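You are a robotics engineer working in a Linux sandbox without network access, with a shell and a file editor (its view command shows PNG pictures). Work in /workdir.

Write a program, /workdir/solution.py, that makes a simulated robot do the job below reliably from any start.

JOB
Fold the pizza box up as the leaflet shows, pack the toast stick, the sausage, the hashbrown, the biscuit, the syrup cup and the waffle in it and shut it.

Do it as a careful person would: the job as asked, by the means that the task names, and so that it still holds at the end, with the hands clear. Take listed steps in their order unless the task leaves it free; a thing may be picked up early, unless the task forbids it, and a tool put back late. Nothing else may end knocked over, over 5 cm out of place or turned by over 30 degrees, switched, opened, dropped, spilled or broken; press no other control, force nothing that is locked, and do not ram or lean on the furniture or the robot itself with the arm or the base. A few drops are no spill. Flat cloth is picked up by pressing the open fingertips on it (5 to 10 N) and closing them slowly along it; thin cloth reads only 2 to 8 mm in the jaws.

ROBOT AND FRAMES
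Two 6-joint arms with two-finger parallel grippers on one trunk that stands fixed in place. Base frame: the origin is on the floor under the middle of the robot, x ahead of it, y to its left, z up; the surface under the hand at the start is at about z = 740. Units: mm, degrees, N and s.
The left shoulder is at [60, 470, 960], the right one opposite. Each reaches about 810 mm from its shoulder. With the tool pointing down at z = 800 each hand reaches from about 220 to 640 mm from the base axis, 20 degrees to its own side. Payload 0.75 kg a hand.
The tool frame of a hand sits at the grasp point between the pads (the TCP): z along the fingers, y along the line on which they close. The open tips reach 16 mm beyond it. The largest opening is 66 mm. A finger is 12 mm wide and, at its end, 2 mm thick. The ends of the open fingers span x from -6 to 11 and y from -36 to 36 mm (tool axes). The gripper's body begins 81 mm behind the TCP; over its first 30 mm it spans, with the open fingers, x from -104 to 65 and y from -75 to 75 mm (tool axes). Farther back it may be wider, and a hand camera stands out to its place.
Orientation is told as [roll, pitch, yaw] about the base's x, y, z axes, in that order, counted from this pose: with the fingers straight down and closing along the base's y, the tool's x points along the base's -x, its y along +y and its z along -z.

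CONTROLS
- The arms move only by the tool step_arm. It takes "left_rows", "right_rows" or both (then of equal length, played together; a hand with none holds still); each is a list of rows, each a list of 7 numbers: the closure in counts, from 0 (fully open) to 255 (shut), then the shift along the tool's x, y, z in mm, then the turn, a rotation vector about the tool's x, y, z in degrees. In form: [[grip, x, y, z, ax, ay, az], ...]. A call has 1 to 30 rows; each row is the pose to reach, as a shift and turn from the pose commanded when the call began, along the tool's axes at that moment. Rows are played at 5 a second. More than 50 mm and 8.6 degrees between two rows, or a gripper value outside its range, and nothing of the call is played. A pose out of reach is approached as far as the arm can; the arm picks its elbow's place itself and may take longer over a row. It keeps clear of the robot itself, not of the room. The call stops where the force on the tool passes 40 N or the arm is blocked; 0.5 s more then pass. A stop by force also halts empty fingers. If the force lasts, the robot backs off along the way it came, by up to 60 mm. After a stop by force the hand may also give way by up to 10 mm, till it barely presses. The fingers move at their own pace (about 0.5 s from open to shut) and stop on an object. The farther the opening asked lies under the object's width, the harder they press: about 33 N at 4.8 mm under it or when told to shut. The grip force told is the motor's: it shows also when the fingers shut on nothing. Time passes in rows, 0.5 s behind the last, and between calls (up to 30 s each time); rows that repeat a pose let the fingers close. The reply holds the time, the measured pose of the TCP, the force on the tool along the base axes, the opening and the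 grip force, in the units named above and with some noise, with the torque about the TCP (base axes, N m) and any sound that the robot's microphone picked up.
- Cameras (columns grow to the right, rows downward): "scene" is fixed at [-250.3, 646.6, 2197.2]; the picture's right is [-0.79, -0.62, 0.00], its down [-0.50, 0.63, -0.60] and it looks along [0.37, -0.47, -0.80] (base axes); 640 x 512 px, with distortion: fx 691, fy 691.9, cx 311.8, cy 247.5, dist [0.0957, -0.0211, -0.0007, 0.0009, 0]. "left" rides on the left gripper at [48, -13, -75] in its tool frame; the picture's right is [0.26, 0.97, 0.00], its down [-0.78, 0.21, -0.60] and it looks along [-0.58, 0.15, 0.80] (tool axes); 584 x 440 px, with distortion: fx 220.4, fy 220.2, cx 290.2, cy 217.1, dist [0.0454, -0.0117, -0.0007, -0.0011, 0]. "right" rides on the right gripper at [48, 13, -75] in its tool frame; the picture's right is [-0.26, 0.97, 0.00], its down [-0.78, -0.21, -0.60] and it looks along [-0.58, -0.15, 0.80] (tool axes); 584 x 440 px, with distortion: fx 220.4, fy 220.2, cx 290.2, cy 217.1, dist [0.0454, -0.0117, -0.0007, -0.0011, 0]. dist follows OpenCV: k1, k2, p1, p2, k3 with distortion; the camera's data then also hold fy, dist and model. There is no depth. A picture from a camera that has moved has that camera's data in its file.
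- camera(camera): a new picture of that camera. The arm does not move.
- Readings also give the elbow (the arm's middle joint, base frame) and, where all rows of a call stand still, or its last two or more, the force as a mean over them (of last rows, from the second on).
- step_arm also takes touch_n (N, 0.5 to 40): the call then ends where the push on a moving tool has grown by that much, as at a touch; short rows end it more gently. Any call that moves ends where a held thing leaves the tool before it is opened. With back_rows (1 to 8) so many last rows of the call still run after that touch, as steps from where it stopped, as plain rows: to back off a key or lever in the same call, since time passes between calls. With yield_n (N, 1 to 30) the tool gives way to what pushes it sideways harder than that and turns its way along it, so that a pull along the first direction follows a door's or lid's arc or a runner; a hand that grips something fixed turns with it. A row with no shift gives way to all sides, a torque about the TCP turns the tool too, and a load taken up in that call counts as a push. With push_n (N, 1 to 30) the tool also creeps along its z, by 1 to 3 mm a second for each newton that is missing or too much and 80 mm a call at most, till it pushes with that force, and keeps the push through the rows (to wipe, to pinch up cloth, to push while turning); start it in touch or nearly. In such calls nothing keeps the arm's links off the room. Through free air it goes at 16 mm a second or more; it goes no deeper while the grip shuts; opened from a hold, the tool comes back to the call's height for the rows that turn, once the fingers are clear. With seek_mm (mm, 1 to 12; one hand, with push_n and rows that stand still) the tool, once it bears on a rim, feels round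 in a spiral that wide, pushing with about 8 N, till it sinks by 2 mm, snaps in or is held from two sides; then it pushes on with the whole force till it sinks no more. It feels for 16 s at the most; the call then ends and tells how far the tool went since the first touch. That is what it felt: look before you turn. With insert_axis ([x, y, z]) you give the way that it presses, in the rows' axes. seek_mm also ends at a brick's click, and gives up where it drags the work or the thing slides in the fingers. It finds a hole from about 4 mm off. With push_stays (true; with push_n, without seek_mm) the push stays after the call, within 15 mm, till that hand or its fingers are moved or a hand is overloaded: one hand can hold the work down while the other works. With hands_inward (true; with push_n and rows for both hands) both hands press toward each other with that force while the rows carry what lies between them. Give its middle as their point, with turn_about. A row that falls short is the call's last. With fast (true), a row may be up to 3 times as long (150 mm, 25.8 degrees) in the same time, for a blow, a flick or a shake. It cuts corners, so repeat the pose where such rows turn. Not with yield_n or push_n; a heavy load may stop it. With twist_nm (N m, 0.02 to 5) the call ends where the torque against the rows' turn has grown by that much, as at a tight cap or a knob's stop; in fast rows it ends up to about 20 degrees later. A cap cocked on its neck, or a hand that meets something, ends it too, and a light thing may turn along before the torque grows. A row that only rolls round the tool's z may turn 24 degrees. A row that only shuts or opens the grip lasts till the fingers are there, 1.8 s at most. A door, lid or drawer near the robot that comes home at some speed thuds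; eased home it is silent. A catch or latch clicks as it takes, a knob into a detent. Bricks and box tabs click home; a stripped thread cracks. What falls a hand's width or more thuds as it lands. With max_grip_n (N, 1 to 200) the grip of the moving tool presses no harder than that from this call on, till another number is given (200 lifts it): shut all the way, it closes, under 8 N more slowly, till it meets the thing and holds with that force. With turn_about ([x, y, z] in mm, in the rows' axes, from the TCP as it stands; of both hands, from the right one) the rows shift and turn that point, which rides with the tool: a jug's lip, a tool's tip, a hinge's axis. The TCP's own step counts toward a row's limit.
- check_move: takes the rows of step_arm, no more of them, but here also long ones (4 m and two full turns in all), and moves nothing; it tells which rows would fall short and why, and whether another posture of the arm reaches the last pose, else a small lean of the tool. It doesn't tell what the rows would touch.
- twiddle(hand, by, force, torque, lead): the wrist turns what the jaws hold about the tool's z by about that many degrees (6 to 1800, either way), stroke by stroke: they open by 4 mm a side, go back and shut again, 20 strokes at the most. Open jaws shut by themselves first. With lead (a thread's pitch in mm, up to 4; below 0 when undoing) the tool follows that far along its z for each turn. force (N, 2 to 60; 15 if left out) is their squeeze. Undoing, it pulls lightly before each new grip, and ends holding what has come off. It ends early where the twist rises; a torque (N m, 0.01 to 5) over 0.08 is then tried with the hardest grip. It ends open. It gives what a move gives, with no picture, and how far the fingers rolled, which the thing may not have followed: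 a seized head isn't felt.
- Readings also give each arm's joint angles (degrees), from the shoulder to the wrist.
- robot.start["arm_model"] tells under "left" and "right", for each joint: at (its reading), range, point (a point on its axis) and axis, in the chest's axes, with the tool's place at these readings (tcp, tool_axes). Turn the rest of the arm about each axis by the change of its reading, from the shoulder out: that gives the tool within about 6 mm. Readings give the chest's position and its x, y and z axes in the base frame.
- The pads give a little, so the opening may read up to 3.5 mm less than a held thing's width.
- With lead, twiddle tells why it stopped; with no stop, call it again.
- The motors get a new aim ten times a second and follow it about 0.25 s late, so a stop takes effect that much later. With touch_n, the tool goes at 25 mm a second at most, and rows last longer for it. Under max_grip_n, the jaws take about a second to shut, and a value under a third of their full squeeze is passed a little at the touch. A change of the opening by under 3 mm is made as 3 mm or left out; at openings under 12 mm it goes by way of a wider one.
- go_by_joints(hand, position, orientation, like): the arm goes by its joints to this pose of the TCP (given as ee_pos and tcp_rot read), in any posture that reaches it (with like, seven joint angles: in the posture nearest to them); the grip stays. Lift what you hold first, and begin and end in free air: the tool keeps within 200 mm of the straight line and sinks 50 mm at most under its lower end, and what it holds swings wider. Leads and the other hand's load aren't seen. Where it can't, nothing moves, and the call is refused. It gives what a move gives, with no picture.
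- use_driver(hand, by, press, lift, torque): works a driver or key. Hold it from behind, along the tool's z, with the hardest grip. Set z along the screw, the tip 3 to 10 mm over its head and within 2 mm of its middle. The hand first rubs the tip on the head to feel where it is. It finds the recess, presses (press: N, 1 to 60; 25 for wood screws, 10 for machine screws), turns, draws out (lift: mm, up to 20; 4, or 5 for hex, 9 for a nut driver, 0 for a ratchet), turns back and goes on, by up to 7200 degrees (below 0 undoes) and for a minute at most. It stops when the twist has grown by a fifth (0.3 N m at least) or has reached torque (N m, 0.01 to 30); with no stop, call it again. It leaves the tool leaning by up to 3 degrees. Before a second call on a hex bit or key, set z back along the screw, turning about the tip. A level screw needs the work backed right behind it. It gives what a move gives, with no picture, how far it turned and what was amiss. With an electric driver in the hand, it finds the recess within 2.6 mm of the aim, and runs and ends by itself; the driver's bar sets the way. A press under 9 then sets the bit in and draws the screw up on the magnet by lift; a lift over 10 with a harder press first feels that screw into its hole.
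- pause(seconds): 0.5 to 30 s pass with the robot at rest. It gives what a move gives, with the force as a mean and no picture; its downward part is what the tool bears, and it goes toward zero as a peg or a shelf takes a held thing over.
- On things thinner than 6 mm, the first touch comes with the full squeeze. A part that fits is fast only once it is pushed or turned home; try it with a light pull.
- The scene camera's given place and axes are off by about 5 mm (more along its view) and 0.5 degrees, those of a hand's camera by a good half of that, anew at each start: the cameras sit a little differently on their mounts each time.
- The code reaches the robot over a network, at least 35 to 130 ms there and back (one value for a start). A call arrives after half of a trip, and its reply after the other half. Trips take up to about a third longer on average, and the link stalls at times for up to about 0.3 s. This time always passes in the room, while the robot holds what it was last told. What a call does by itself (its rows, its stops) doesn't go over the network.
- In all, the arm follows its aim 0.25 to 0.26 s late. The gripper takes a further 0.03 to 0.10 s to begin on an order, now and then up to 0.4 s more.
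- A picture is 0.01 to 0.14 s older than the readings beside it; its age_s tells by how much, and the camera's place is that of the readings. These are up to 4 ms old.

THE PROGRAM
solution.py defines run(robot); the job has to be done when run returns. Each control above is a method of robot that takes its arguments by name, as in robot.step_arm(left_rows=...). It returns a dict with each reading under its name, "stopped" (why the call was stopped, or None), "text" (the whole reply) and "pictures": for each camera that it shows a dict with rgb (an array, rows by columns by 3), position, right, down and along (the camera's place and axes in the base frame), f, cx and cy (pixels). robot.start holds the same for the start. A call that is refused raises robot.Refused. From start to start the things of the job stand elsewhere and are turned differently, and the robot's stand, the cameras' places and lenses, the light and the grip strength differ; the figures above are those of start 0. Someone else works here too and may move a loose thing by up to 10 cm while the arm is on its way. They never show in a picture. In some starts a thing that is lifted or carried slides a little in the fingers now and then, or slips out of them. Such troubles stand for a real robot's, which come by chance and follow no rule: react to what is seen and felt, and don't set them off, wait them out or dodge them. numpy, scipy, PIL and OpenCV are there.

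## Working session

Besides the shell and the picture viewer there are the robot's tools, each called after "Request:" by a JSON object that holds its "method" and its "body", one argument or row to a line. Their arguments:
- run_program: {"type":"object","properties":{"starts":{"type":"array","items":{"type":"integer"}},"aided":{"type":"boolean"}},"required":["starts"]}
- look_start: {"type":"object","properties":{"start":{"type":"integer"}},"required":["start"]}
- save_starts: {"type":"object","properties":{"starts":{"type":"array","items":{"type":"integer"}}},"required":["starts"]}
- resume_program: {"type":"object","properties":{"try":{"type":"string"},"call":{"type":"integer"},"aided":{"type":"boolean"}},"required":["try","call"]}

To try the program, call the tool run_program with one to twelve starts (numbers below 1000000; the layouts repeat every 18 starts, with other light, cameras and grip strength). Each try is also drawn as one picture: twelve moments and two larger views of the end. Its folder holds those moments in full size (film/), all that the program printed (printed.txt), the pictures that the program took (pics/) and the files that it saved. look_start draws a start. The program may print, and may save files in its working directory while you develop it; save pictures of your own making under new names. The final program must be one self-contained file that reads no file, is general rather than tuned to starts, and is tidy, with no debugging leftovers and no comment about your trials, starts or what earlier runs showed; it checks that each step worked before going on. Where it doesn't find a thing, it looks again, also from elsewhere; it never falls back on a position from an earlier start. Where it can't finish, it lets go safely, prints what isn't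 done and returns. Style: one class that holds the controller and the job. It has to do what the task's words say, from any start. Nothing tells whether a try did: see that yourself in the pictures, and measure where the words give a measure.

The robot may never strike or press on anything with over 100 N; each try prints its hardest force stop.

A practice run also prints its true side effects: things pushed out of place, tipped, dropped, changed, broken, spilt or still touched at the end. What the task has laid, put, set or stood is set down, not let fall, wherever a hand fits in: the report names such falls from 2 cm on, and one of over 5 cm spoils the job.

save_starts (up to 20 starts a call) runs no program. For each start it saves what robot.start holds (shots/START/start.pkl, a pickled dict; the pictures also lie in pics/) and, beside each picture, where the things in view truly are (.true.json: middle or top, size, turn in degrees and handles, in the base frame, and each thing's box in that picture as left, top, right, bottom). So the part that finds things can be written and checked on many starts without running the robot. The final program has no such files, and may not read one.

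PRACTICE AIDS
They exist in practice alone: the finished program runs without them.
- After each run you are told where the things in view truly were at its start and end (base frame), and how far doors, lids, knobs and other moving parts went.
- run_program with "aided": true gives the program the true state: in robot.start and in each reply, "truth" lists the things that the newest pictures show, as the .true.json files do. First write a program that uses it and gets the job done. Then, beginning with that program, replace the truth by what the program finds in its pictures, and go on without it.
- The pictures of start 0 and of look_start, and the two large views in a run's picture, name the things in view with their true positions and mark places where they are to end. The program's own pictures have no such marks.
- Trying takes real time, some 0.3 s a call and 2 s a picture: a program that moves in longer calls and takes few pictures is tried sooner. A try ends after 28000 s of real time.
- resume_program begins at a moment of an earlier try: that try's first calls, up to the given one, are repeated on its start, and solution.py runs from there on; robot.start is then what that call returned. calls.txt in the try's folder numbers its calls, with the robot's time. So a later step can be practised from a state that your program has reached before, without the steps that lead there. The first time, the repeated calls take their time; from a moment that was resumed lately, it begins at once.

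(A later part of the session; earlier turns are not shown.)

```bash
cd /workdir && ls src exp | head -80 && wc -l src/*.py && cat mk.sh && cat exp/e22.py exp/e23.py exp/full.py
```

```text
exp:
common.py
e1.py
e10.py
e11.py
e12.py
e13.py
e14.py
e15.py
e16.py
e17.py
e18.py
e19.py
e2.py
e20.py
e21.py
e22.py
e23.py
e3.py
e4.py
e5.py
e6.py
e7.py
e8.py
e9.py
full.py

src:
a_head.py
b_motion.py
c_vision.py
c_wplace.py
d_fold.py
e_walls.py
f_food.py
x_job.py
z_dev.py
   311 src/a_head.py
   259 src/b_motion.py
   298 src/c_vision.py
   158 src/c_wplace.py
   252 src/d_fold.py
   310 src/e_walls.py
   292 src/f_food.py
    99 src/x_job.py
   159 src/z_dev.py
  2138 total
#!/bin/bash
# usage: mk.sh experiment.py [resume mark files...]
cd /workdir
e=$1; shift
R="["; for m in "$@"; do R="$R'/workdir/$m',"; done; R="$R]"
{ cat src/[a-x]_*.py; echo; echo "RESUME = $R"; cat src/z_dev.py; echo; cat exp/common.py; echo; cat exp/$e; } > solution.py
python3 -m py_compile solution.py
for m in "$@"; do python3 -c "
import pickle;print('$m: resume at call',pickle.load(open('$m','rb'))['calls'])"; done
date
def experiment(j):
    for hand in HANDS: j.trim[hand][:] = 0; j.anchor(hand)
    j.sync("right"); j.cheat = True
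    j.relocate()
    j.make_room(lambda spot: j.back_cost(spot) + 3 * excess(np.abs((spot(0, 1) - spot(0, 0))[:, 0]) * 57 - 12))
    j.travel("right", j.at(0, -200, 150), DOWN)
    pose = j.pin_tray()
    tool = j.tool(-Z, X if j.strain("right", [(j.at(0, -340, 14), j.tool(-Z, X))]) < j.strain("right", [(j.at(0, -340, 14), j.tool(-Z, -X))]) else -X)
    j.travel("right", j.at(0, -315, 16), tool, 40)
    for y in (-358, -366, -374, -380):
        j.move("right", (j.at(0, y, 16), tool), speed=4); j.peek(f"unbend {y}")
        j.call("pause", seconds=6)
        j.move("right", (j.at(0, -330, 16), tool), speed=8); j.snap("right"); j.tell("unbent")
        if j.angles().get("flap", 0) < 68: break
    j.move("right", (j.at(0, -310, 90), tool), speed=15)
    j.state[FOLD["flap"]] = j.angles().get("flap", 62)
    for side in SIDES: j.tuck_ear(side)
    j.raise_back()
    j.move("left", pose(8), speed=4); j.move("left", pose(75), speed=20)
    j.cheat = False
    j.mark("back")
    for hand in HANDS: j.park(hand)
    j.look('scene')
    j.shut_lid()
    j.call("pause", seconds=10); j.peek("rested", "left")
    j.snap("left", "end")
    for hand in HANDS: j.park(hand)
    j.look("scene"); j.log("lid", j.lid_angle())
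def experiment(j):
    for hand in HANDS: j.trim[hand][:] = 0; j.anchor(hand)
    j.sync("right"); j.cheat = True
    j.relocate()
    j.make_room(lambda spot: j.back_cost(spot) + 3 * excess(np.abs((spot(0, 1) - spot(0, 0))[:, 0]) * 57 - 12))
    j.travel("right", j.at(0, -200, 150), DOWN)
    pose = j.pin_tray()
    tool = j.tool(-Z, X if j.strain("right", [(j.at(0, -340, 14), j.tool(-Z, X))]) < j.strain("right", [(j.at(0, -340, 14), j.tool(-Z, -X))]) else -X)
    j.travel("right", j.at(0, -315, 16), tool, 40)
    for y in (-358, -366, -374, -380):
        j.move("right", (j.at(0, y, 16), tool), speed=4); j.peek(f"unbend {y}")
        j.call("pause", seconds=6)
        j.move("right", (j.at(0, -330, 16), tool), speed=8); j.snap("right"); j.tell("unbent")
        if j.angles().get("flap", 0) < 68: break
    j.move("right", (j.at(0, -310, 90), tool), speed=15)
    j.state[FOLD["flap"]] = j.angles().get("flap", 62)
    for side in SIDES: j.tuck_ear(side)
    j.raise_back()
    j.move("left", pose(8), speed=4); j.move("left", pose(75), speed=20)
    j.cheat = False
    j.mark("back")
    j.wood = {'right': vec(0.32, 0.4 , 4.4), 'left': vec(0.38, 0.4 , 4.55), 'scene': vec(0.35, 0.41, 4.38)}
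    attempt = j.attempt
    j.attempt = lambda step, *a, tries=2: attempt(step, *a, tries=2)
    try:
        j.pack()
    except Exception:
        j.log(traceback.format_exc()); j.let_go()
    del j.attempt
    j.mark("packed")
    j.attempt(j.shut, tries=2)
def experiment(j):
    j.run()
```

```bash
cd /workdir && cat src/e_walls.py
```

```text
    # ------------------------------------------------------------------ the front wall

    def outside(self, sense, slant, y, z, lean, width):
        """The left hand's pose with its outer fingertip there, leaning out over the front wall and along it."""
        axes = turn(self.way(-lean, 0, 0)) @ turn(self.way(0, -slant, 0))
        across, along = axes @ self.way(0, 1, 0), axes @ -Z
        return (self.at(0, y, z) - across * width / 2,
                np.array([np.cross(across * sense, along), across * sense, along]).T, width)

    def holding_floor(self, height=0.0):
        """The right hand's pose with both fingertips on the back of the floor."""
        return self.at(0, -62, CARD + 1.5 + height), self.tool((0, 0.4, -1), (-1, 0, 0)), 56.0

    def front_cost(self, spot):
        """The cost of working on the front wall with the left hand, while the right one holds the floor."""
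        wall = spot(0, 101.5)
        ahead, toward = spot(0, 102.5) - wall, SHOULDER["left"][:2] - wall
        reach = np.linalg.norm(toward, axis=1)
        bearing = np.degrees(np.arctan2(ahead[:, 0] * toward[:, 1] - ahead[:, 1] * toward[:, 0], (ahead * toward).sum(1)))
        return (0.4 * excess(reach - 540) + 2 * excess(reach - 690) + 1.2 * excess(np.abs(bearing - 35) - 8)
                + 2 * excess(BEAM + 105 - np.minimum(wall[:, 0], spot(0, -100)[:, 0] + 10))
                + 3 * excess(15 - on_map(self.room, spot(0, 175))) + 3 * excess(25 - on_map(self.support, spot(0, 165))))

    def survey_left(self):
        """Learns how the left hand and its camera sit, from views of the box's front."""
        toward = (self.at(0, 100, 0) - SHOULDER["left"]) * [1, 1, 0]
        out, pictures = unit(toward), []
        for back, side, lean, yaw, height in ((150, 0, 10, 0, 170), (110, 50, 30, 60, 160), (110, -10, 30, -60, 160),
                                              (50, 20, 38, -90, 150), (50, 20, 38, 90, 150)):
            tip = SHOULDER["left"] + out * min(np.linalg.norm(toward) - back, 560 + 3.3 * lean) + np.cross(Z, out) * side
            tool = turn(np.cross(out, Z) * lean) @ turn(Z * (np.degrees(np.arctan2(out[1], out[0])) + yaw)) @ DOWN
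            self.travel("left", vec(max(tip[0], BEAM + 130), tip[1], TABLE + height), tool, height=0)
            pictures.append(self.shoot("left"))
        self.calibrate(pictures)

    def fold_front(self):
        """The left hand raises the front wall, rolls the inner wall over the ears and clamps the two together."""
        def arc(radius, angle):
            a = np.radians(angle)
            return 101.5 + radius * np.cos(a), 1.5 + radius * np.sin(a), 33 + 9 * (angle / 90) ** 2, OPEN

        rise = [arc(*place) for place in ((49, 16), (47, 30), (46, 45), (46, 60), (46, 72), (45.5, 82), (45, 88))]
        over = [(103, 39, 45, OPEN), (103, 32, 48, OPEN)] + [(103, 32, 48, width) for width in (48, 40, 34, 29, 25)]

        def cost(sense, slant):
            return (self.strain("left", [self.outside(sense, slant, *step) for step in [arc(60, 0)] + rise + over])
                    + abs(slant) / 2 + excess(BEAM + 105 + 1.7 * slant - self.at(0, 100, 0)[0]) / 2)

        sense, slant = min(product((1, -1), range(-16, 25, 4)), key=lambda way: cost(*way))
        self.log("front", sense, slant, cost(sense, slant))
        if cost(sense, slant) == np.inf:
            raise Failed("the left hand can't reach the front wall")
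        outside = partial(self.outside, sense, slant)
        self.travel("left", *outside(175, 80, 33, OPEN))
        self.look("left")
        self.travel("right", *self.holding_floor(12))
        self.disturb("front", 90)
        self.disturb("inner", 180)
        self.settle("right")
        self.press("right", self.holding_floor(), 18)
        held = self.pose("right")[0] - self.at(0, 0, 0)

        def fingertip():
            """Where the outer fingertip is from the wall's crease; the box is where the right hand holds it."""
            self.state[BOX][:2] = (self.pose("right")[0] - held)[:2]
            return self.local(self.fingertips("left", sense)[1])[1:] - [101.5, 1.5]

        def go(step):
            fingertip()
            self.move("left", outside(*step), speed=4)
            self.tell(f"go {np.round(step)} {fingertip() + [101.5, 1.5]}", "left")

        def slip_under():
            for y in np.arange(165, 149, -3.0):
                self.move("left", (*outside(y, low, 33, OPEN), -Z), speed=3)
                self.tell(f"feel {y} {fingertip()}", "left")
                if fingertip()[0] + 101.5 > y + 3.5:
                    return False
            return True

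        self.move("left", outside(190, 60, 33, OPEN), outside(174, 10, 33, OPEN), speed=14)
        self.settle("left")
        self.press("left", outside(171, 1.2, 33, OPEN), 7)
        low = fingertip()[1] + 2
        for count in range(4):
            self.move("left", outside(169, low + 0.5, 33, OPEN), speed=4)
            if slip_under():
                break
            for angles in ((0, 2, 4, 7), (10, 14, 18), (23, 28, 33), (38, 43, 48)):
                radius = np.linalg.norm(fingertip())
                self.move("left", *[(*outside(*arc(radius, a)), turn(self.way(a, 0, 0)) @ self.way(0, -7, 2))
                                    for a in angles], speed=5)
                self.tell(f"lift {fingertip()}", "left")
            self.move("left", *[outside(*arc(*place)) for place in ((64, 35), (68, 20), (69, 6))], speed=6)
        else:
            raise Failed("the front wall doesn't come up")
        for step in rise + rise[-1:]:
            go(step)
            self.strive("left")
        self.peek("up")
        self.squeeze = 16.0
        self.effort["left"][:] = 0
        for step, down in zip(over, (3, 4, 3, 4, 6, 8, 10)):
            fingertip()
            self.move("left", (*outside(*step), self.way(0, -4, -down)), speed=2)
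            self.tell(f"over {step} {fingertip() + [101.5, 1.5]}", "left")
        self.latch_front(outside, sense)

    def latch_front(self, outside, sense):
        """The right hand pushes the inner wall's foot to the slots; the left one presses it down till its tabs click."""
        pushing = partial(self.pushing, -X, 0, width=44.0)
        self.move("right", self.holding_floor(4), speed=3)
        self.tell("let go", "left")
        self.move("right", self.holding_floor(55), pushing(54, 56, 42), speed=14)
        self.settle("right")
        for y, z in ((58, 39), (66, 30), (76, 23), (86, 19), (90, 17)):
            self.move("right", (*pushing(y, z, 42), self.way(0, np.interp(y, [56, 90], [0, 4]), 0)), speed=4)
            self.tell(f"push {y} {z}")
        self.squeeze, pull = 22.0, 4.0
        clamp = outside(103, 32, 48, 22)[:2]
        for push in (10, 14, 18, 22, 25, 28, 31, 33, 33, 33):
            self.move("left", (*clamp, 0, self.way(0, -pull, -push)), speed=1)
            self.grip("left", 0, rows=5)
            astray = self.local(self.fingertips("left", sense)[1])[1] - 105
            self.tell(f"press {push} pull {pull:.1f} astray {astray:.1f}", "left")
            pull = np.clip(pull + 0.4 * astray, 2, 10)
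            if self.clicks >= 2:
                break
        self.squeeze = 8.0
        self.move("left", (*clamp, 0, self.way(0, -2, -3)), speed=1)
        self.tell("eased", "left")
        self.move("right", pushing(76, 22, 42), speed=4)
        self.move("right", pushing(26, 62, 42), speed=14)
        self.move("left", outside(105, 32, 48, 34), outside(108, 32, 48, 45), speed=1.5)
        self.tell("loose", "left")
        self.move("left", outside(135, 75, 45, 50), speed=12)

    # ------------------------------------------------------------------ the lid

    def lid_pose(self, back, lid):
        """The lid's rotation and shift with the back wall and the lid folded that far."""
        state = self.state.copy()
        state[[FOLD["back"], FOLD["lid"]]] = back, lid
        return panel_poses(state)["lid"]

    def back_cost(self, spot):
        """The cost of holding the tray with the left hand while the right one works on the lid."""
        reach = np.linalg.norm(spot(0, 20) - SHOULDER["left"][:2], axis=1)
        return (0.3 * excess(reach - 580) + 2 * excess(reach - 690) + 2 * excess(BEAM + 110 - spot(0, 20)[:, 0])
                + 3 * excess(90 - on_map(self.support, spot(0, 0)))
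                + self.upright_cost(spot(88, -80), 0) + self.upright_cost(spot(-88, -80), 90)
                + np.minimum(*(self.upright_cost(spot(s * 92, 65), 90) + self.upright_cost(spot(s * 92, -330), 80)
                               for s in (1, -1))))

    def pin_tray(self):
        """The left hand presses both fingertips on the floor or, where it can't reach that, on the front wall's top."""
        def pose(sense, place, lean, yaw, height=0.0):
            return (self.at(0, *place) + Z * height,
                    turn(Z * yaw) @ turn(self.way(-lean, 0, 0)) @ self.tool(-Z, X * sense), OPEN)

        ways = [*product((1, -1), [(30, CARD + 2)], (30, 38), range(-40, 41, 10)),
                *product((1, -1), [(98, 58)], (25, 35, 45), (-5, 0, 5))]
        way = min(ways, key=lambda way: self.strain("left", [pose(*way, 70), pose(*way)])
                  + abs(way[2] - 38) / 5 + abs(way[3]) / 10 + way[1][1] / 2)
        self.log("pin tray", way)
        self.travel("left", *pose(*way, 12))
        self.settle("left")
        self.press("left", pose(*way), 20 if way[1][1] < 10 else 12)
        return partial(pose, *way)

    def tuck_ear(self, side):
        """Squeezes a back ear toward its side wall, so that it no longer sticks out over the back wall."""
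        s = SIDES[side]

        def pose(sense, angle, radius, height=0.0):
            cos, sin = np.cos(np.radians(angle)), np.sin(np.radians(angle))
            behind = self.at(s * (96.5 - radius * sin + 3 * cos), -98 - radius * cos - 3 * sin, 12 + height)
            outside = self.at(s * np.interp(angle, [80, 160], [120, 108]), -57, 12 + height)
            return self.spanning(behind + unit(outside - behind) * min(np.linalg.norm(outside - behind), OPEN),
                                 behind, -Z, sense)

        sweep = ((45, 24), (80, 27), (110, 31), (135, 35), (163, 38))
        pose = partial(pose, min((1, -1), key=lambda sense: self.strain("right", [pose(sense, *step) for step in sweep])))
        self.travel("right", *pose(*sweep[0], 55))
        self.settle("right")
        self.move("right", pose(*sweep[0]), speed=9)
        self.peek("behind ear")
        self.squeeze = 15.0
        self.move("right", *[pose(*step) for step in sweep[1:]], speed=5)
        self.peek("tucked")
        self.call("pause", seconds=HOLD)
        self.move("right", *[pose(*step) for step in sweep[-2:0:-1]], speed=8)
        self.move("right", pose(*sweep[1], 60), speed=20)
        self.peek("ear free")
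        self.state[FOLD[side + " back ear"]] = 92

    def raise_back(self):
        """Takes a wing between the fingers and bends first the back wall and then the lid, so that the lid stays up."""
        def pose(s, sense, back, lid, width=0.0, height=0.0):
            rotation, shift = self.lid_pose(back, lid)
            return (rotation @ vec(s * 90.5, -262, 22 + height) + shift,
                    rotation @ turn(X * 45) @ turn(Y * -3 * s) @ turn(Z * 90 * sense) @ DOWN, width)

        start = self.state[[FOLD["back"], FOLD["lid"]]]
        up = list(np.linspace(start + [8, 3], (86, 3), 9))
        over = list(np.linspace(up[-1], (34, 58), 6)[1:])
        way = min(product((1, -1), (1, -1)), key=lambda way: self.strain(
            "right", [pose(*way, *angles) for angles in [start] + up + over]))
        self.log("wing", way, self.strain("right", [pose(*way, *angles) for angles in [start] + up + over]))
        pose = partial(pose, *way)
        self.travel("right", *pose(*start, 40, 45))
        self.settle("right")
        self.move("right", pose(*start, 40), speed=12)
        self.squeeze = 14.0
        self.grip("right", 0, rows=5)
        self.peek("wing held")
        if not 0.8 < self.opening() < 5:
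            raise Failed("the wing isn't between the fingers")
        self.expect_lid(35, 30)
        for swing in (up, over):
            for angles in swing:
                self.move("right", pose(*angles), speed=8)
                self.strive("right")
            self.call("pause", seconds=HOLD)
        self.move("right", pose(40, 40), pose(42, 26), speed=8)
        self.peek("lowered")
        self.grip("right", 30, rows=2)
        self.peek("let go")
        tip, tool, _ = pose(42, 26)
        self.move("right", (tip - tool[:, 2] * 70, tool), speed=15)
        self.peek("lid free")

    def lid_angle(self):
        """How far the lid has turned from the table; it is shut at 180."""
        return self.state[FOLD["back"]] + self.state[FOLD["lid"]]

    def expect_lid(self, back, lid):
        self.state[[FOLD["back"], FOLD["lid"]]] = back, lid
        self.forget([FOLD["back"], FOLD["lid"]], [4, 15])
        self.forget(BOX, [6, 6, 2])

    def pushing(self, closing, yaw, y, z, lean, width=0.0):
        """A hand's pose with its tip there, leaning back from it and then turned by a yaw."""
        return self.at(0, y, z), turn(Z * yaw) @ turn(self.way(lean, 0, 0)) @ self.tool(-Z, closing), width

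    def push_lid(self, speed, **poses):
        """Takes the lid one step on. It gives way easily, unless it is caught on something."""
        tracks = {hand: self.track(hand, [pose], speed) for hand, pose in poses.items()}
        rows = max(map(len, tracks.values()))
        self.play({hand: self.track(hand, [pose], speed, least=rows) for hand, pose in poses.items()})
        miss = np.linalg.norm(self.pose("right")[0] - poses["right"][0])
        self.peek(f"push {self.local(poses['right'][0])[1:]} miss {miss:.1f}", "left")
        if miss > 5 and np.linalg.norm(self.reading["right_contact_force"]) > 12:
            raise Failed("the lid is caught")

    def shut_lid(self):
        """The right hand pushes the lid over and down, while the left one tucks the flap in behind the front wall.

        The push begins at the lid's crease and sets the back wall upright first: else the wings catch on the back ears.
        """
        rotation, shift = self.lid_pose(*self.state[[FOLD["back"], FOLD["lid"]]])
        _, rear, top = self.local(rotation @ vec(0, -346, 0) + shift)
        arc = [(-101.5 - 66 * np.cos(np.radians(a)), 1.5 + 66 * np.sin(np.radians(a)), np.interp(a, [45, 92], [60, 42]))
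               for a in np.linspace(np.clip(self.state[FOLD["back"]] + 10, 33, 70), 93, 6)]
        approach = [(min(rear, arc[0][0]) - 40, 80, arc[0][2]), (arc[0][0] - 22, arc[0][1] + 2, arc[0][2])]
        over = arc + [(-84, 77, 35), (-57, 88, 25)]
        down = [(-20, 93, 20), (-8, 84, 20), (1, 76, 20), (6, 69, 20), (8, 55, 20)]
        tuck = [(135, 140), (112, 135), (79, 108), (82, 86), (85, 68), (88, 66)]
        ways = [(closing, yaw) for closing in (Y, -Y) for yaw in range(-45, 16, 15)]
        pushing = partial(self.pushing, *min(ways, key=lambda way: abs(way[1]) / 2 + self.strain(
            "right", [self.pushing(*way, *step) for step in approach + over + down], alone=True)))
        closing, yaw, lean = min(product((Y, -Y), range(-45, 46, 15), (-48, -40)), key=lambda way: abs(way[1]) / 3 + way[2] + self.strain(
            "left", [self.pushing(*way[:2], *place, way[2]) for place in tuck + [(105, 32)]], alone=True))
        guiding = partial(self.pushing, closing, yaw, lean=lean)
        self.log("shut", pushing.args, closing, yaw, lean, self.lid_angle(), self.strain("right", [pushing(*step) for step in approach + over + down], alone=True), self.strain("left", [guiding(*place) for place in tuck + [(105, 32)]], alone=True))
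        self.squeeze = 10.0
        self.travel("left", *guiding(*tuck[0]))
        self.move("left", guiding(130, 60), guiding(116, 32), speed=14)
        self.settle("left")
        self.move("left", guiding(106, 32), speed=4)
        self.travel("right", *pushing(*approach[0]), height=TABLE + min(top, 200) + 40)
        self.move("right", pushing(*approach[1]), speed=10)
        self.settle("right", tries=2)
        self.peek("behind", "left")
        self.expect_lid(80, 60)
        for step in over:
            self.push_lid(6, right=pushing(*step))
        self.move("left", guiding(135, 45), guiding(*tuck[0]), guiding(*tuck[1]), speed=14)
        self.push_lid(4, right=pushing(*down[0]))
        for hand in HANDS:
            self.settle(hand, tries=2)
        self.snap("left", "before")
        self.move("left", guiding(*tuck[2]), speed=4)
        self.settle("left", tries=2)
        self.snap("left", "tucked"); self.tell("tucked", "left")
        for step, place in zip(down[1:], tuck[3:]):
            self.push_lid(3, right=pushing(*step), left=guiding(*place))
            self.tell("guide", "left")
        self.snap("left", "in")
        self.move("left", guiding(110, 76), guiding(140, 110), speed=8)
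        self.peek("left off", "left")
        self.press("right", pushing(*down[-1]), 6)
        self.peek("pressed", "left")
        self.call("pause", seconds=HOLD)
        self.move("right", pushing(8, 70, 20), speed=3)
        self.peek("eased", "left")
        self.move("right", pushing(-20, 160, 20), speed=15)
        self.peek("released", "left")
        self.expect_lid(88, 91)
```

```bash
cd /workdir && cat src/x_job.py src/z_dev.py
```

```text
    # ------------------------------------------------------------------ the job

    def get_ready(self):
        """Clears the view, finds the blank and maps the table."""
        first = dict(self.reading["pictures"]["scene"], name="scene")
        for hand in HANDS:
            self.anchor(hand)
        self.play({hand: self.track(hand, [(PARKED[hand], DOWN)], 45) for hand in HANDS})
        picture = self.shoot("scene")
        self.find_blank(picture)
        self.observe(picture)
        self.map_table([picture, first])
        self.learn_wood([picture])

    def survey_right(self):
        """Learns how the right hand and its camera sit, from views of the blank."""
        pictures = []
        for (x, y, z), along, yaw in (((-20, -300, 130), (0, 0, -1), 10), ((-20, -200, 130), (0, -0.3, -1), 80),
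                                      ((-50, -60, 130), (0.3, 0, -1), 0), ((0, -60, 130), (0, 0.3, -1), -70),
                                      ((-90, -120, 70), (0, 0, -1), 90)):
            tip = self.at(x, y, z)
            self.travel("right", tip + X * excess(BEAM + 110 - tip[0]), self.tool(along, turn(Z * yaw) @ Y), height=0)
            pictures.append(self.shoot("right"))
        self.calibrate(pictures)

    def fold_sides(self):
        self.fold_all(self.stand_up, self.crease_cost, [(side, along) for side in SIDES for along in (-60, 0, 65)])

    def fold_ears(self):
        self.fold_all(self.fold_ear, self.ear_cost, [
            (f"{side} {end} ear", (s, e)) for side, s in SIDES.items() for end, e in (("front", 1), ("back", -1))])

    def fold_front_wall(self):
        self.fold_all(self.stand_up, self.crease_cost, [("inner", 0)])
        self.attempt(self.close_front, tries=4)

    def close_front(self):
        self.make_room(self.front_cost)
        for side in SIDES:  # a grip sets the side wall upright
            self.shift(side, self.state[BOX].copy())
        self.relocate()
        self.park("right")
        if "left" not in self.wood:
            self.survey_left()
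        self.mark("ready")
        self.fold_front()
        self.relocate()
        if self.clicks < 2 or self.angle("front") < 75:
            raise Failed("the front wall's tabs aren't in their slots")

    def fold_wings(self):
        self.fold_all(self.stand_up, self.crease_cost,
                      [(side + " wing", along) for side in SIDES for along in (-225, -265, -305)])
        self.fold_all(self.stand_up, self.crease_cost, [("flap", 0)])

    def fold_back(self):
        self.make_room(self.back_cost)
        self.travel("right", self.at(0, -200, 150 + 130 * (self.lid_angle() > 15)), self.tool(-Z, Y))
        pinning = self.pin_tray()
        if self.lid_angle() < 15:
            for side in SIDES:
                self.tuck_ear(side)
        self.raise_back()
        self.move("left", pinning(8), speed=4)
        self.move("left", pinning(75), speed=20)
        self.relocate()
        if self.lid_angle() < 35:
            raise Failed("the lid doesn't stay up")

    def shut(self):
        self.park("right")
        self.shut_lid()
        self.relocate()
        if self.lid_angle() < 172:
            raise Failed("the lid doesn't stay shut")

    def run(self):
        """Does the steps in turn; where one can't be done, says what is left."""
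        steps = [("finding the blank", self.get_ready),
                 ("looking at the blank", partial(self.attempt, self.survey_right, tries=2)),
                 ("folding the side walls", self.fold_sides),
                 ("folding the ears", self.fold_ears),
                 ("folding the front wall", self.fold_front_wall),
                 ("folding the wings and the flap", self.fold_wings),
                 ("raising the back wall and the lid", partial(self.attempt, self.fold_back, tries=3)),
                 ("packing the foods", self.pack),
                 ("shutting the lid", partial(self.attempt, self.shut, tries=3))]
        for count, (_, step) in enumerate(steps):
            if count < getattr(self, "stage", 0): continue  # dev
            try:
                step()
                self.stage = count + 1; self.mark(f"stage{count + 1}")
            except (Failed, self.robot.Refused) as trouble:
                with suppress(Failed, self.robot.Refused):
                    self.let_go()
                print(f"Stopped because {trouble}. Not done: " + ", ".join(name for name, _ in steps[count:]) + ".")
                return
        print("The box is folded, packed and shut.")

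import pickle, traceback, time
PEEK = True
np.set_printoptions(suppress=True, precision=1, linewidth=220)
NAMES = {"pizza box front wall": "front", "pizza box wall top": "top", "pizza box inner wall": "inner",
         "pizza box back wall": "back", "pizza box lid": "lid", "pizza box lid flap": "flap"}
for a_, b_ in (("left", "far"), ("right", "near")):
    NAMES.update({f"pizza box {a_} side": b_, f"pizza box {a_} front ear": b_ + " front ear",
                  f"pizza box {a_} back ear": b_ + " back ear", f"pizza box {a_} lid wing": b_ + " wing"})
SHORT = {n: "".join(w[0] for w in n.split()).upper() if " " in n else n for n in CREASES}


def overlay(job, picture, path):
    im = picture["rgb"].copy()
    k = 2
    im = cv2.resize(im, None, fx=k, fy=k, interpolation=cv2.INTER_CUBIC)
    eye, axes = job.camera_pose(picture)
    pts = job.edge_points(job.state, EDGE_PLACE + Z * 1.5)
    ah = (pts - eye) @ axes
    ok = (np.hypot(ah[:, 0], ah[:, 1]) < 1.9 * ah[:, 2]) & ~job.hidden(eye, pts, job.state)
    for u in job.project(picture, pts)[ok]:
        if np.abs(u).max() < 2000:
            cv2.circle(im, tuple(np.round((u + .5) * k - .5).astype(int)), 1, (255, 0, 0), -1)
    cv2.imwrite(path, im[..., ::-1])


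class Dev(PizzaBoxJob):
    def __init__(self, robot, resume=None):
        super().__init__(robot)
        self.calls, self.truth, self.shots = 0, {}, 0
        if resume:
            marks = [pickle.load(open(path, "rb")) for path in resume]
            self.__dict__.update(min(marks, key=lambda m: abs(m["reading"]["time_s"] - robot.start.get("time_s", 0))
                                     + np.abs(vec(*m["reading"]["right_ee_pos"]) - robot.start.get("right_ee_pos", 0)).sum()))
            self.reading = robot.start if "left_ee_pos" in robot.start else self.reading
        self.robot = robot
        self.take_truth(robot.start)
        self.logfile = open("log.txt", "w", buffering=1)

    def take_truth(self, reply):
        for t in reply.get("truth", []):
            self.truth[t["name"]] = dict(t, call=self.calls)

    def log(self, *a):
        print(f"[{self.calls} {self.reading['time_s']:.0f}s]", *a, file=self.logfile)

    def call(self, control, **arguments):
        reply = super().call(control, **arguments)
        self.calls += 1
        self.take_truth(reply)
        if control == "step_arm":
            self.datafile = getattr(self, "datafile", None) or open("data.pkl", "wb")
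            pickle.dump(({k: v for k, v in reply.items() if k.startswith(("left", "right", "time"))}, arguments, dict(self.command),
                         dict(self.aim), dict(self.force), dict(self.trend), self.state[:12].copy()), self.datafile); self.datafile.flush()
        extra = [l for l in reply["text"].split("\n") if not l.startswith(("left", "right", "chest", "time", "taken", "stops so far"))]
        if extra:
            self.log("NOTE", extra)
        return reply

    def shoot(self, name):
        picture = super().shoot(name)
        self.shots += 1
        self.last_picture = picture
        pickle.dump((picture, self.state.copy(), self.covariance.copy(), self.camera_shift, dict(self.truth), self.calls),
                    open(f"shot{self.calls:04d}.pkl", "wb"))
        return picture

    def mark(self, name):
        d = {k: v for k, v in self.__dict__.items() if k not in ("robot", "logfile", "datafile", "send", "hook", "last_picture", "outside_")}
        pickle.dump(d, open(f"mark_{name}.pkl", "wb"))
        self.log("MARK", name, "call", self.calls)

    def hook(self, *a):
        pass

    def angles(self):
        return {NAMES[n]: t["now"] for n, t in self.truth.items() if n in NAMES and t["call"] == self.calls}

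    def true_box(self):
        t = self.truth["pizza box"]
        return vec(*t["centre"][:2], wrap(t["yaw"] - 180))

    def tell(self, label, hand="right"):
        p, r = self.pose(hand)
        t = self.truth.get("pizza box")
        self.log(label, "tip", self.local(p), "err", self.local(p) - self.local(forward(hand, self.aim[hand])[0]),
                 "w", self.reading[hand + "_width"], "gf", self.reading[hand + "_gripper_force"],
                 "F", vec(*self.reading[hand + "_contact_force"]) @ turn(Z * self.state[BOX][2]),
                 "box", t and (*map(int, t["centre"]), int(wrap(t["yaw"] - 180)), t["tilt"]),
                 " ".join(f"{SHORT[n]}={a:.0f}" for n, a in self.angles().items() if abs(a) > 0.7))

    def peek(self, label, camera="right"):
        if PEEK and not self.angles():
            self.snap(camera, label.replace(" ", "_"))
        self.tell(label)

    def sync(self, camera="scene"):
        """dev: take box pose and folds from the truth"""
        if camera: self.shoot(camera)
        a = self.angles()
        for n, v in a.items():
            self.state[FOLD[n]] = v
        s = self.state.copy(); s[BOX] = self.true_box()
        self.state[BOX] = s[BOX] + vec(0, -3, -0.6)
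        self.log("sync", self.state[BOX], {SHORT[n]: round(v) for n, v in a.items() if abs(v) > 1})

    def observe(self, picture, *a, **k):
        if getattr(self, "cheat", False):
            for n, t in self.truth.items():
                if n in NAMES:
                    i = FOLD[NAMES[n]]
                    self.state[i] = t["now"]; self.covariance[i, :] = self.covariance[:, i] = 0; self.covariance[i, i] = 0.5
        return super().observe(picture, *a, **k)

    def seen(self, picture, fit):
        keep, self.state = self.state, fit.state
        overlay(self, picture, f"ov_{self.calls:04d}_look.png")
        sd = np.sqrt(np.diag(fit.covariance))
        self.log("look", picture["name"], f"{fit.right}/{fit.wrong}", "d", self.state[BOX] - self.true_box() if self.truth else self.state[BOX],
                 " ".join(f"{SHORT[n]}={self.state[FOLD[n]]:.0f}~{sd[FOLD[n]]:.0f}/{self.angles().get(n, np.nan):.0f}" for n in CREASES
                          if sd[FOLD[n]] > 5 or np.sqrt(self.covariance[FOLD[n], FOLD[n]]) > 5 or abs(self.angles().get(n, self.state[FOLD[n]]) - self.state[FOLD[n]]) > 3))
        self.state = keep

    def spotted(self, name, picture, score, pose):
        t = self.truth.get(name)
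        self.log("spot", name, picture["name"], f"{score:.2f}", "at", self.local(pose[:3]), int(wrap(pose[3] - self.state[BOX][2], 180)),
                 *(("err", pose[:2] - t["centre"][:2], round(pose[2] - t["foot_top_z"][0], 1), int(wrap(pose[3] - t["yaw"], symmetry(name))), "tilt", t["tilt"], "" if t["call"] == self.calls else "old") if t else ()))

    def snap(self, camera, name=None):
        picture = self.shoot(camera)
        keep = self.state.copy()
        for n, a in self.angles().items():
            self.state[FOLD[n]] = a
        overlay(self, picture, f"ov_{self.calls:04d}_{name or camera}.png")
        self.state = keep
        return picture


def run(robot):
    job = Dev(robot, RESUME)
    try:
        experiment(job)
    except Exception:
        job.log(traceback.format_exc())
        print(traceback.format_exc()[-120:])
    job.mark("end")


def slow(j, every=1):
    """dev: log every few rows"""
    def send(batch, send=j.send):
        n = send(batch[:every])
        h = next(iter(batch[0]))
        p, r = j.pose(h); w = j.reading[h + "_width"]; t = j.truth["pizza box"]
        j.log("   row", j.local(p - r[:, 1] * w / 2), j.local(p + r[:, 1] * w / 2), "w", w, "cmd %.1f" % batch[n - 1][h][2], "gf", j.reading[h + "_gripper_force"],
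              "F", vec(*j.reading[h + "_contact_force"]) @ turn(Z * j.state[BOX][2]), t["centre"], t["tilt"],
              " ".join(f"{SHORT[n]}={a:.0f}" for n, a in j.angles().items() if abs(a) > 0.7))
        return n
    j.send = send
```

```bash
cd /workdir && cat src/a_head.py
```

```text
"""Folds a flat pizza box blank, packs six foods into it and shuts it.

Units are mm, degrees and N. A hand's pose is that of its tip: the middle of the line
between the two fingertips. The box frame lies on the table under the middle of the box's
floor, with y toward the front wall, x toward the far side wall and z up.
"""
import re
from collections import namedtuple
from contextlib import suppress
from functools import partial
from itertools import product

import cv2
import numpy as np
from scipy.ndimage import map_coordinates
from scipy.spatial.transform import Rotation

X, Y, Z = np.eye(3)
HANDS = ("left", "right")
TABLE = 740.0

# The arms.
SHOULDER = {"left": np.array([60.0, 470.0, 960.0]), "right": np.array([60.0, -470.0, 960.0])}
MIRROR = {"left": np.array([-1, 1, 1, -1, 1, -1]), "right": np.ones(6)}
UPPER_ARM, FOREARM, HAND_LENGTH = np.array([60.0, 0.0, 300.0]), 300.0, 199.7
JOINT_LOW = np.array([-172, -100, 24, -172, -102, -172])
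JOINT_HIGH = np.array([172, 67, 174, 172, 122, 172])
STIFFNESS = np.array([1.4, 5.0, 5.3, 1.4, 2.5, 0.25])  # N m per degree
TIP = np.array([3.0, 0.0, 16.0])
DOWN = np.diag([-1.0, 1.0, -1.0])
OPEN = 66.0
TIP_THICKNESS, TIP_WIDTH = 2.3, 10.0
PIN = 15.0  # the force that pins the card to the table
HULL = np.array([(0, 40, -117, 38), (0, -40, -117, 38), (45, 0, -112, 30), (-80, 0, -115, 26), (0, 0, -50, 25),
                 (0, 0, -170, 45), (0, 0, -220, 50)])  # balls that cover a hand: middle from the tip, radius
STEEPEST = 46.0  # how far the hand leans with a fingertip on the table

PARKED = {"left": np.array([290.0, 470.0, 1000.0]), "right": np.array([190.0, -700.0, 1060.0])}
BEAM = 200.0  # no part of a hand may come nearer to the robot's frame than this x

# The map of the table.
MAP_CORNER, MAP_SIZE, MAP_STEP = np.array([0.0, -1100.0]), (1000, 1800), 5.0

# The blank: for each panel its parent, a point and the axis of its crease, and its outline.
CARD = 3.0


def mirrored(half):
    return half + [(-x, y) for x, y in half[::-1]]


def blank_panels():
    panels = {
        "floor": (None, (0, 0), X, mirrored([(96.5, 101.5), (96.5, -101.5)])),
        "front": ("floor", (0, 101.5), X, mirrored([(97.8, 154.6), (97.8, 101.5)])),
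        "top": ("front", (0, 154.6), X, mirrored([(92.5, 161.4), (96.5, 154.6)])),
        "inner": ("top", (0, 161.4), X, mirrored(
            [(36, 211.5), (37.5, 214.3), (68.5, 214.3), (70, 211.5), (92.5, 211.5), (92.5, 161.4)])),
        "back": ("floor", (0, -101.5), -X, mirrored([(96.5, -101.5), (96.5, -157.2)])),
        "lid": ("back", (0, -157.2), -X, mirrored([(92, -157.2), (92, -346)])),
        "flap": ("lid", (0, -346), -X, mirrored([(87, -346), (75, -391)])),
    }
    for name, s in (("far", 1), ("near", -1)):
        parts = {
            name: ("floor", (96.5, 0), -s * Y, [(96.5, 98), (149.7, 98), (149.7, -98), (96.5, -98)]),
            name + " front ear": (name, (0, 98), X, [
                (99.7, 98), (99.7, 157), (138, 157), (148, 137.5), (148, 98)]),
            name + " back ear": (name, (0, -98), -X, [
                (148, -98), (148, -140), (138, -160.3), (99.7, -160.3), (99.7, -98)]),
            name + " wing": ("lid", (92, 0), -s * Y, [
                (92, -162), (104, -166), (120, -181.5), (136, -208), (136, -323), (92, -340.5)]),
        }
        for part, (parent, (x, y), axis, outline) in parts.items():
            panels[part] = (parent, (s * x, y), axis, [(s * a, b) for a, b in outline][::s])
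    return panels


PANELS = blank_panels()
SIDES = {"near": -1, "far": 1}
CREASES = [name for name in PANELS if name != "floor"]
SLOTS = [[(s * 35, 97.6), (s * 35, 92), (s * 71, 92), (s * 71, 97.6)][::s] for s in (1, -1)]

FLAT = 8.0  # a panel under this angle has no gap for a fingertip
HOLD = 15.0  # how long a crease is held bent so that it sets
# Panels that are stood up: length, wanted angle, least angle, and how far they are bent over for that.
STANDING = {"near": (53.2, 84, 76, 156), "far": (53.2, 84, 76, 156), "wing": (44, 96, 88, 163),
            "flap": (45, 60, 52, 108), "inner": (53.5, 75, 62, 150)}

# The board and the foods: size, radius of the corners, colour beside the table's wood, grain and gloss.
Thing = namedtuple("Thing", "size corner tint grain gloss")
THINGS = {
    "board": Thing((190, 300, 12), 0, (-0.03, -0.16, -0.48), 0.03, 0),
    "toast stick": Thing((99, 27, 20), 3, (-0.02, 0.3, 0.32), 0.09, 0),
    "sausage": Thing((85, 20, 20), 9, (0.19, -0.06, -0.45), 0.07, 1),
    "hashbrown": Thing((80, 48, 17), 14, (0.01, 0.33, 0.27), 0.04, 0),
    "biscuit": Thing((51, 51, 24), 25.5, (-0.12, -0.03, 0.46), 0.03, 0),
    "syrup cup": Thing((46, 46, 22), 23, (0.23, 0.5, 0.0), 0.06, 1),
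    "waffle": Thing((55, 55, 17), 2, (0.03, 0.25, 0.0), 0.14, 0),
}
SHEEN = np.array([0.05, 0.09, 0.03])  # how much colour a glossy thing loses in a hand's camera
# Where the foods go in the box, lengthwise along its x. This leaves room for the fingers, the wings and the flap.
PACKING = {"toast stick": (-30, -52), "sausage": (-35, -11), "hashbrown": (-36, 44),
           "biscuit": (53, -60), "syrup cup": (50, -4), "waffle": (44, 52)}
CARRY = TABLE + 74  # the fingertips' height at which a food passes over the walls

# Where each quantity sits in the estimator's state.
JOINTS = {"left": slice(0, 6), "right": slice(6, 12)}
MOUNT = {"left": slice(12, 15), "right": slice(15, 18)}
SCENE, BOX, WOBBLE = slice(18, 24), slice(24, 27), slice(27, 33)
FOLD = {name: 33 + i for i, name in enumerate(CREASES)}
STATE_SIZE = 33 + len(CREASES)


Crease = namedtuple("Crease", "origin out sense tilt lean")
Fit = namedtuple("Fit", "state covariance right wrong")  # with the numbers of edge points that fit and that lie on wood
Transfer = namedtuple("Transfer", "cost name hand take put goal")  # take and put are grips: yaw, lean and roll


class Failed(Exception):
    """A step of the job could not be done."""


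def vec(*values):
    return np.array(values, float)


def unit(v):
    return v / (np.linalg.norm(v, axis=-1, keepdims=True) + 1e-12)


def turn(rotvec):
    """The rotation matrix of a rotation vector in degrees."""
    return cv2.Rodrigues(np.radians(np.asarray(rotvec, float)))[0]


def turn_of(matrix):
    return Rotation.from_matrix(matrix).as_rotvec(degrees=True)


def from_rpy(rpy):
    return Rotation.from_euler("xyz", rpy, degrees=True).as_matrix() @ DOWN


def to_rpy(matrix):
    return Rotation.from_matrix(matrix @ DOWN).as_euler("xyz", degrees=True)


def wrap(angle, period=360.0):
    return (angle + period / 2) % period - period / 2


def excess(value):
    return np.maximum(value, 0)


def lasting(angle, held=0.0):
    """The angle to which a crease springs back once it was bent that far for so many seconds."""
    return (0.66 - 0.1 * np.exp(-held / 8)) * (angle - 13.4)


def links(hand, q):
    """The elbow, the wrist, the tip, the tool's axes and the six joint axes."""
    q = q * MIRROR[hand]
    base = turn(Z * q[0])
    fore = base @ turn(Y * (q[1] + q[2]))
    rolled = fore @ turn(Z * q[3])
    tool = rolled @ turn(Y * q[4]) @ turn(Z * q[5])
    elbow = SHOULDER[hand] + base @ turn(Y * q[1]) @ UPPER_ARM
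    wrist = elbow + fore[:, 2] * FOREARM
    axes = np.array([Z, base[:, 1], base[:, 1], fore[:, 2], rolled[:, 1], tool[:, 2]])
    return elbow, wrist, wrist + tool @ (TIP + Z * HAND_LENGTH), tool, axes * MIRROR[hand][:, None]


def forward(hand, q):
    return links(hand, q)[2:4]


def hull(tip, tool):
    return tip + HULL[:, :3] @ tool.T


def arm_balls(hand, q, width):
    """Balls that cover the fingers, the hand and the forearm: their middles and radii."""
    elbow, wrist, tip, tool, _ = links(hand, q)
    fingers = [(0, s * (width + thickness) / 2, -depth, max(thickness / 2, 4.5))
               for depth, thickness in ((4, 4), (13, 7.5), (24, 12), (37, 17), (52, 23), (70, 26)) for s in (1, -1)]
    balls = np.vstack([fingers, HULL[HULL[:, 2] < -80]])
    return (np.vstack([tip + balls[:, :3] @ tool.T, np.linspace(wrist, elbow, 6)[1:]]),
            np.r_[balls[:, 3], np.full(5, 45)])


def outline_distance(places, size, corner):
    """How far places lie outside a rectangle with round corners about the origin; below zero inside it."""
    beyond = np.abs(places[..., :2]) - np.asarray(size)[..., :2] / 2 + np.asarray(corner)[..., None]
    return np.linalg.norm(excess(beyond), axis=-1) + np.minimum(beyond.max(-1), 0) - corner


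def clearance(middles, radii, solids):
    """The least gap between some balls and some slabs: (axes, middles, sizes, corner radii)."""
    axes, places, sizes, corners = solids
    local = np.einsum("bsi,sij->bsj", middles[:, None] - places, axes)
    aside, above = outline_distance(local, sizes, corners), np.abs(local[..., 2]) - sizes[:, 2] / 2
    return ((np.hypot(excess(aside), excess(above)) + np.minimum(np.maximum(aside, above), 0)).min(1) - radii).min()


def symmetry(name):
    """The least turn after which a thing looks the same."""
    (length, width, _), corner = THINGS[name][:2]
    return 180 if length != width else 90 if corner < width / 2 else 15


def inverse(hand, tip, tool, like=None):
    """Joint angles for a pose, the wrist's nearest to `like`; None beyond the arm's reach."""
    wrist = tip - tool @ (TIP + Z * HAND_LENGTH) - SHOULDER[hand]
    upper = np.linalg.norm(UPPER_ARM)
    cosine = (wrist @ wrist - upper ** 2 - FOREARM ** 2) / (2 * upper * FOREARM)
    if abs(cosine) > 1:
        return None
    bend = np.arccos(cosine)
    lean = (np.arctan2(np.hypot(*wrist[:2]), wrist[2])
            - np.arctan2(FOREARM * np.sin(bend), upper + FOREARM * cosine))
    crook = np.arctan2(UPPER_ARM[0], UPPER_ARM[2])
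    arm = np.degrees([np.arctan2(wrist[1], wrist[0]), lean - crook, bend + crook])
    m = (turn(Z * arm[0]) @ turn(Y * (arm[1] + arm[2]))).T @ tool
    roll, pitch, spin = np.degrees([np.arctan2(m[1, 2], m[0, 2]), np.arccos(np.clip(m[2, 2], -1, 1)),
                                    np.arctan2(m[2, 1], -m[2, 0])])
    ways = [np.r_[arm, roll, pitch, spin] * MIRROR[hand],
            np.r_[arm, wrap(roll + 180), -pitch, wrap(spin + 180)] * MIRROR[hand]]
    if like is None:
        return min(ways, key=lambda q: abs(q[3]))
    return min(ways, key=lambda q: np.abs(q - like)[3:].sum())


def pixels(picture, points):
    """Where points, given in the camera's axes, lie in its picture."""
    depth = np.maximum(points[..., 2], 1e-3)
    x, y = points[..., 0] / depth, points[..., 1] / depth
    r = np.minimum(x * x + y * y, 4)
    k1, k2, p1, p2, k3 = picture["dist"]
    gain = 1 + r * (k1 + r * (k2 + r * k3))
    return np.stack([picture["f"] * (x * gain + 2 * p1 * x * y + p2 * (r + 2 * x * x)) + picture["cx"],
                     picture["fy"] * (y * gain + p1 * (r + 2 * y * y) + 2 * p2 * x * y) + picture["cy"]], -1)


def in_view(points):
    return np.hypot(points[..., 0], points[..., 1]) < 1.9 * points[..., 2]


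def camera_axes(picture):
    return np.array([picture["right"], picture["down"], picture["along"]], float).T


def sample(image, where):
    return map_coordinates(image, [where[..., 1], where[..., 0]], order=1, mode="nearest")


def depth_map(mask):
    """How far inside a mask of the table each place lies; below zero outside it."""
    inner, outer = (cv2.distanceTransform(np.uint8(m), cv2.DIST_L2, 5) for m in (mask, ~mask))
    return (inner - outer) * MAP_STEP


def on_map(image, places):
    return sample(image, ((places[..., :2] - MAP_CORNER) / MAP_STEP)[..., ::-1])


def family(name):
    """A panel and all that hang on it."""
    return [name] + [other for child in CREASES if PANELS[child][0] == name for other in family(child)]


def panel_poses(state):
    """For each panel, the rotation and shift from the flat blank to the base frame."""
    x, y, yaw = state[BOX]
    poses = {"floor": (turn(Z * yaw), vec(x, y, TABLE))}
    for name in CREASES:
        parent, (px, py), axis, _ = PANELS[name]
        rotation, shift = poses[parent]
        pivot = vec(px, py, CARD / 2)
        folded = rotation @ turn(axis * state[FOLD[name]])
        poses[name] = (folded, shift + rotation @ pivot - folded @ pivot)
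    return poses


def box_edges():
    """Points along the panels' edges: panel, place, direction, outward normal, and the fold that must be
    bent for a crease to show as an edge (-1 for a cut edge)."""
    names, places, ways, folds = [], [], [], []
    outlines = [(name, PANELS[name][3]) for name in PANELS] + [("floor", slot) for slot in SLOTS]
    for name, outline in outlines:
        for a, b in zip(outline, outline[1:] + outline[:1]):
            a, b = vec(*a, 0), vec(*b, 0)
            length = np.linalg.norm(b - a)
            if length < 9:
                continue
            way = (b - a) / length
            for s in np.linspace(3, length - 3, int(length / 5) + 1):
                beyond = a + way * s + np.cross(Z, way) * 1.0
                joined = [key for key, other in PANELS.items() if key != name
                          and cv2.pointPolygonTest(np.float32(other[3]), tuple(beyond[:2]), False) >= 0]
                if not joined or name in ("front", "top", "lid", *SIDES) and "ear" not in joined[0]:
                    names.append(name)
                    places.append(a + way * s)
                    ways.append(way)
                    folds.append(FOLD[name if joined[0] == PANELS[name][0] else joined[0]] if joined else -1)
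    return np.array(names), np.array(places), np.array(ways), np.cross(Z, ways), np.array(folds)


EDGE_PANEL, EDGE_PLACE, EDGE_WAY, EDGE_OUT, EDGE_FOLD = box_edges()
```

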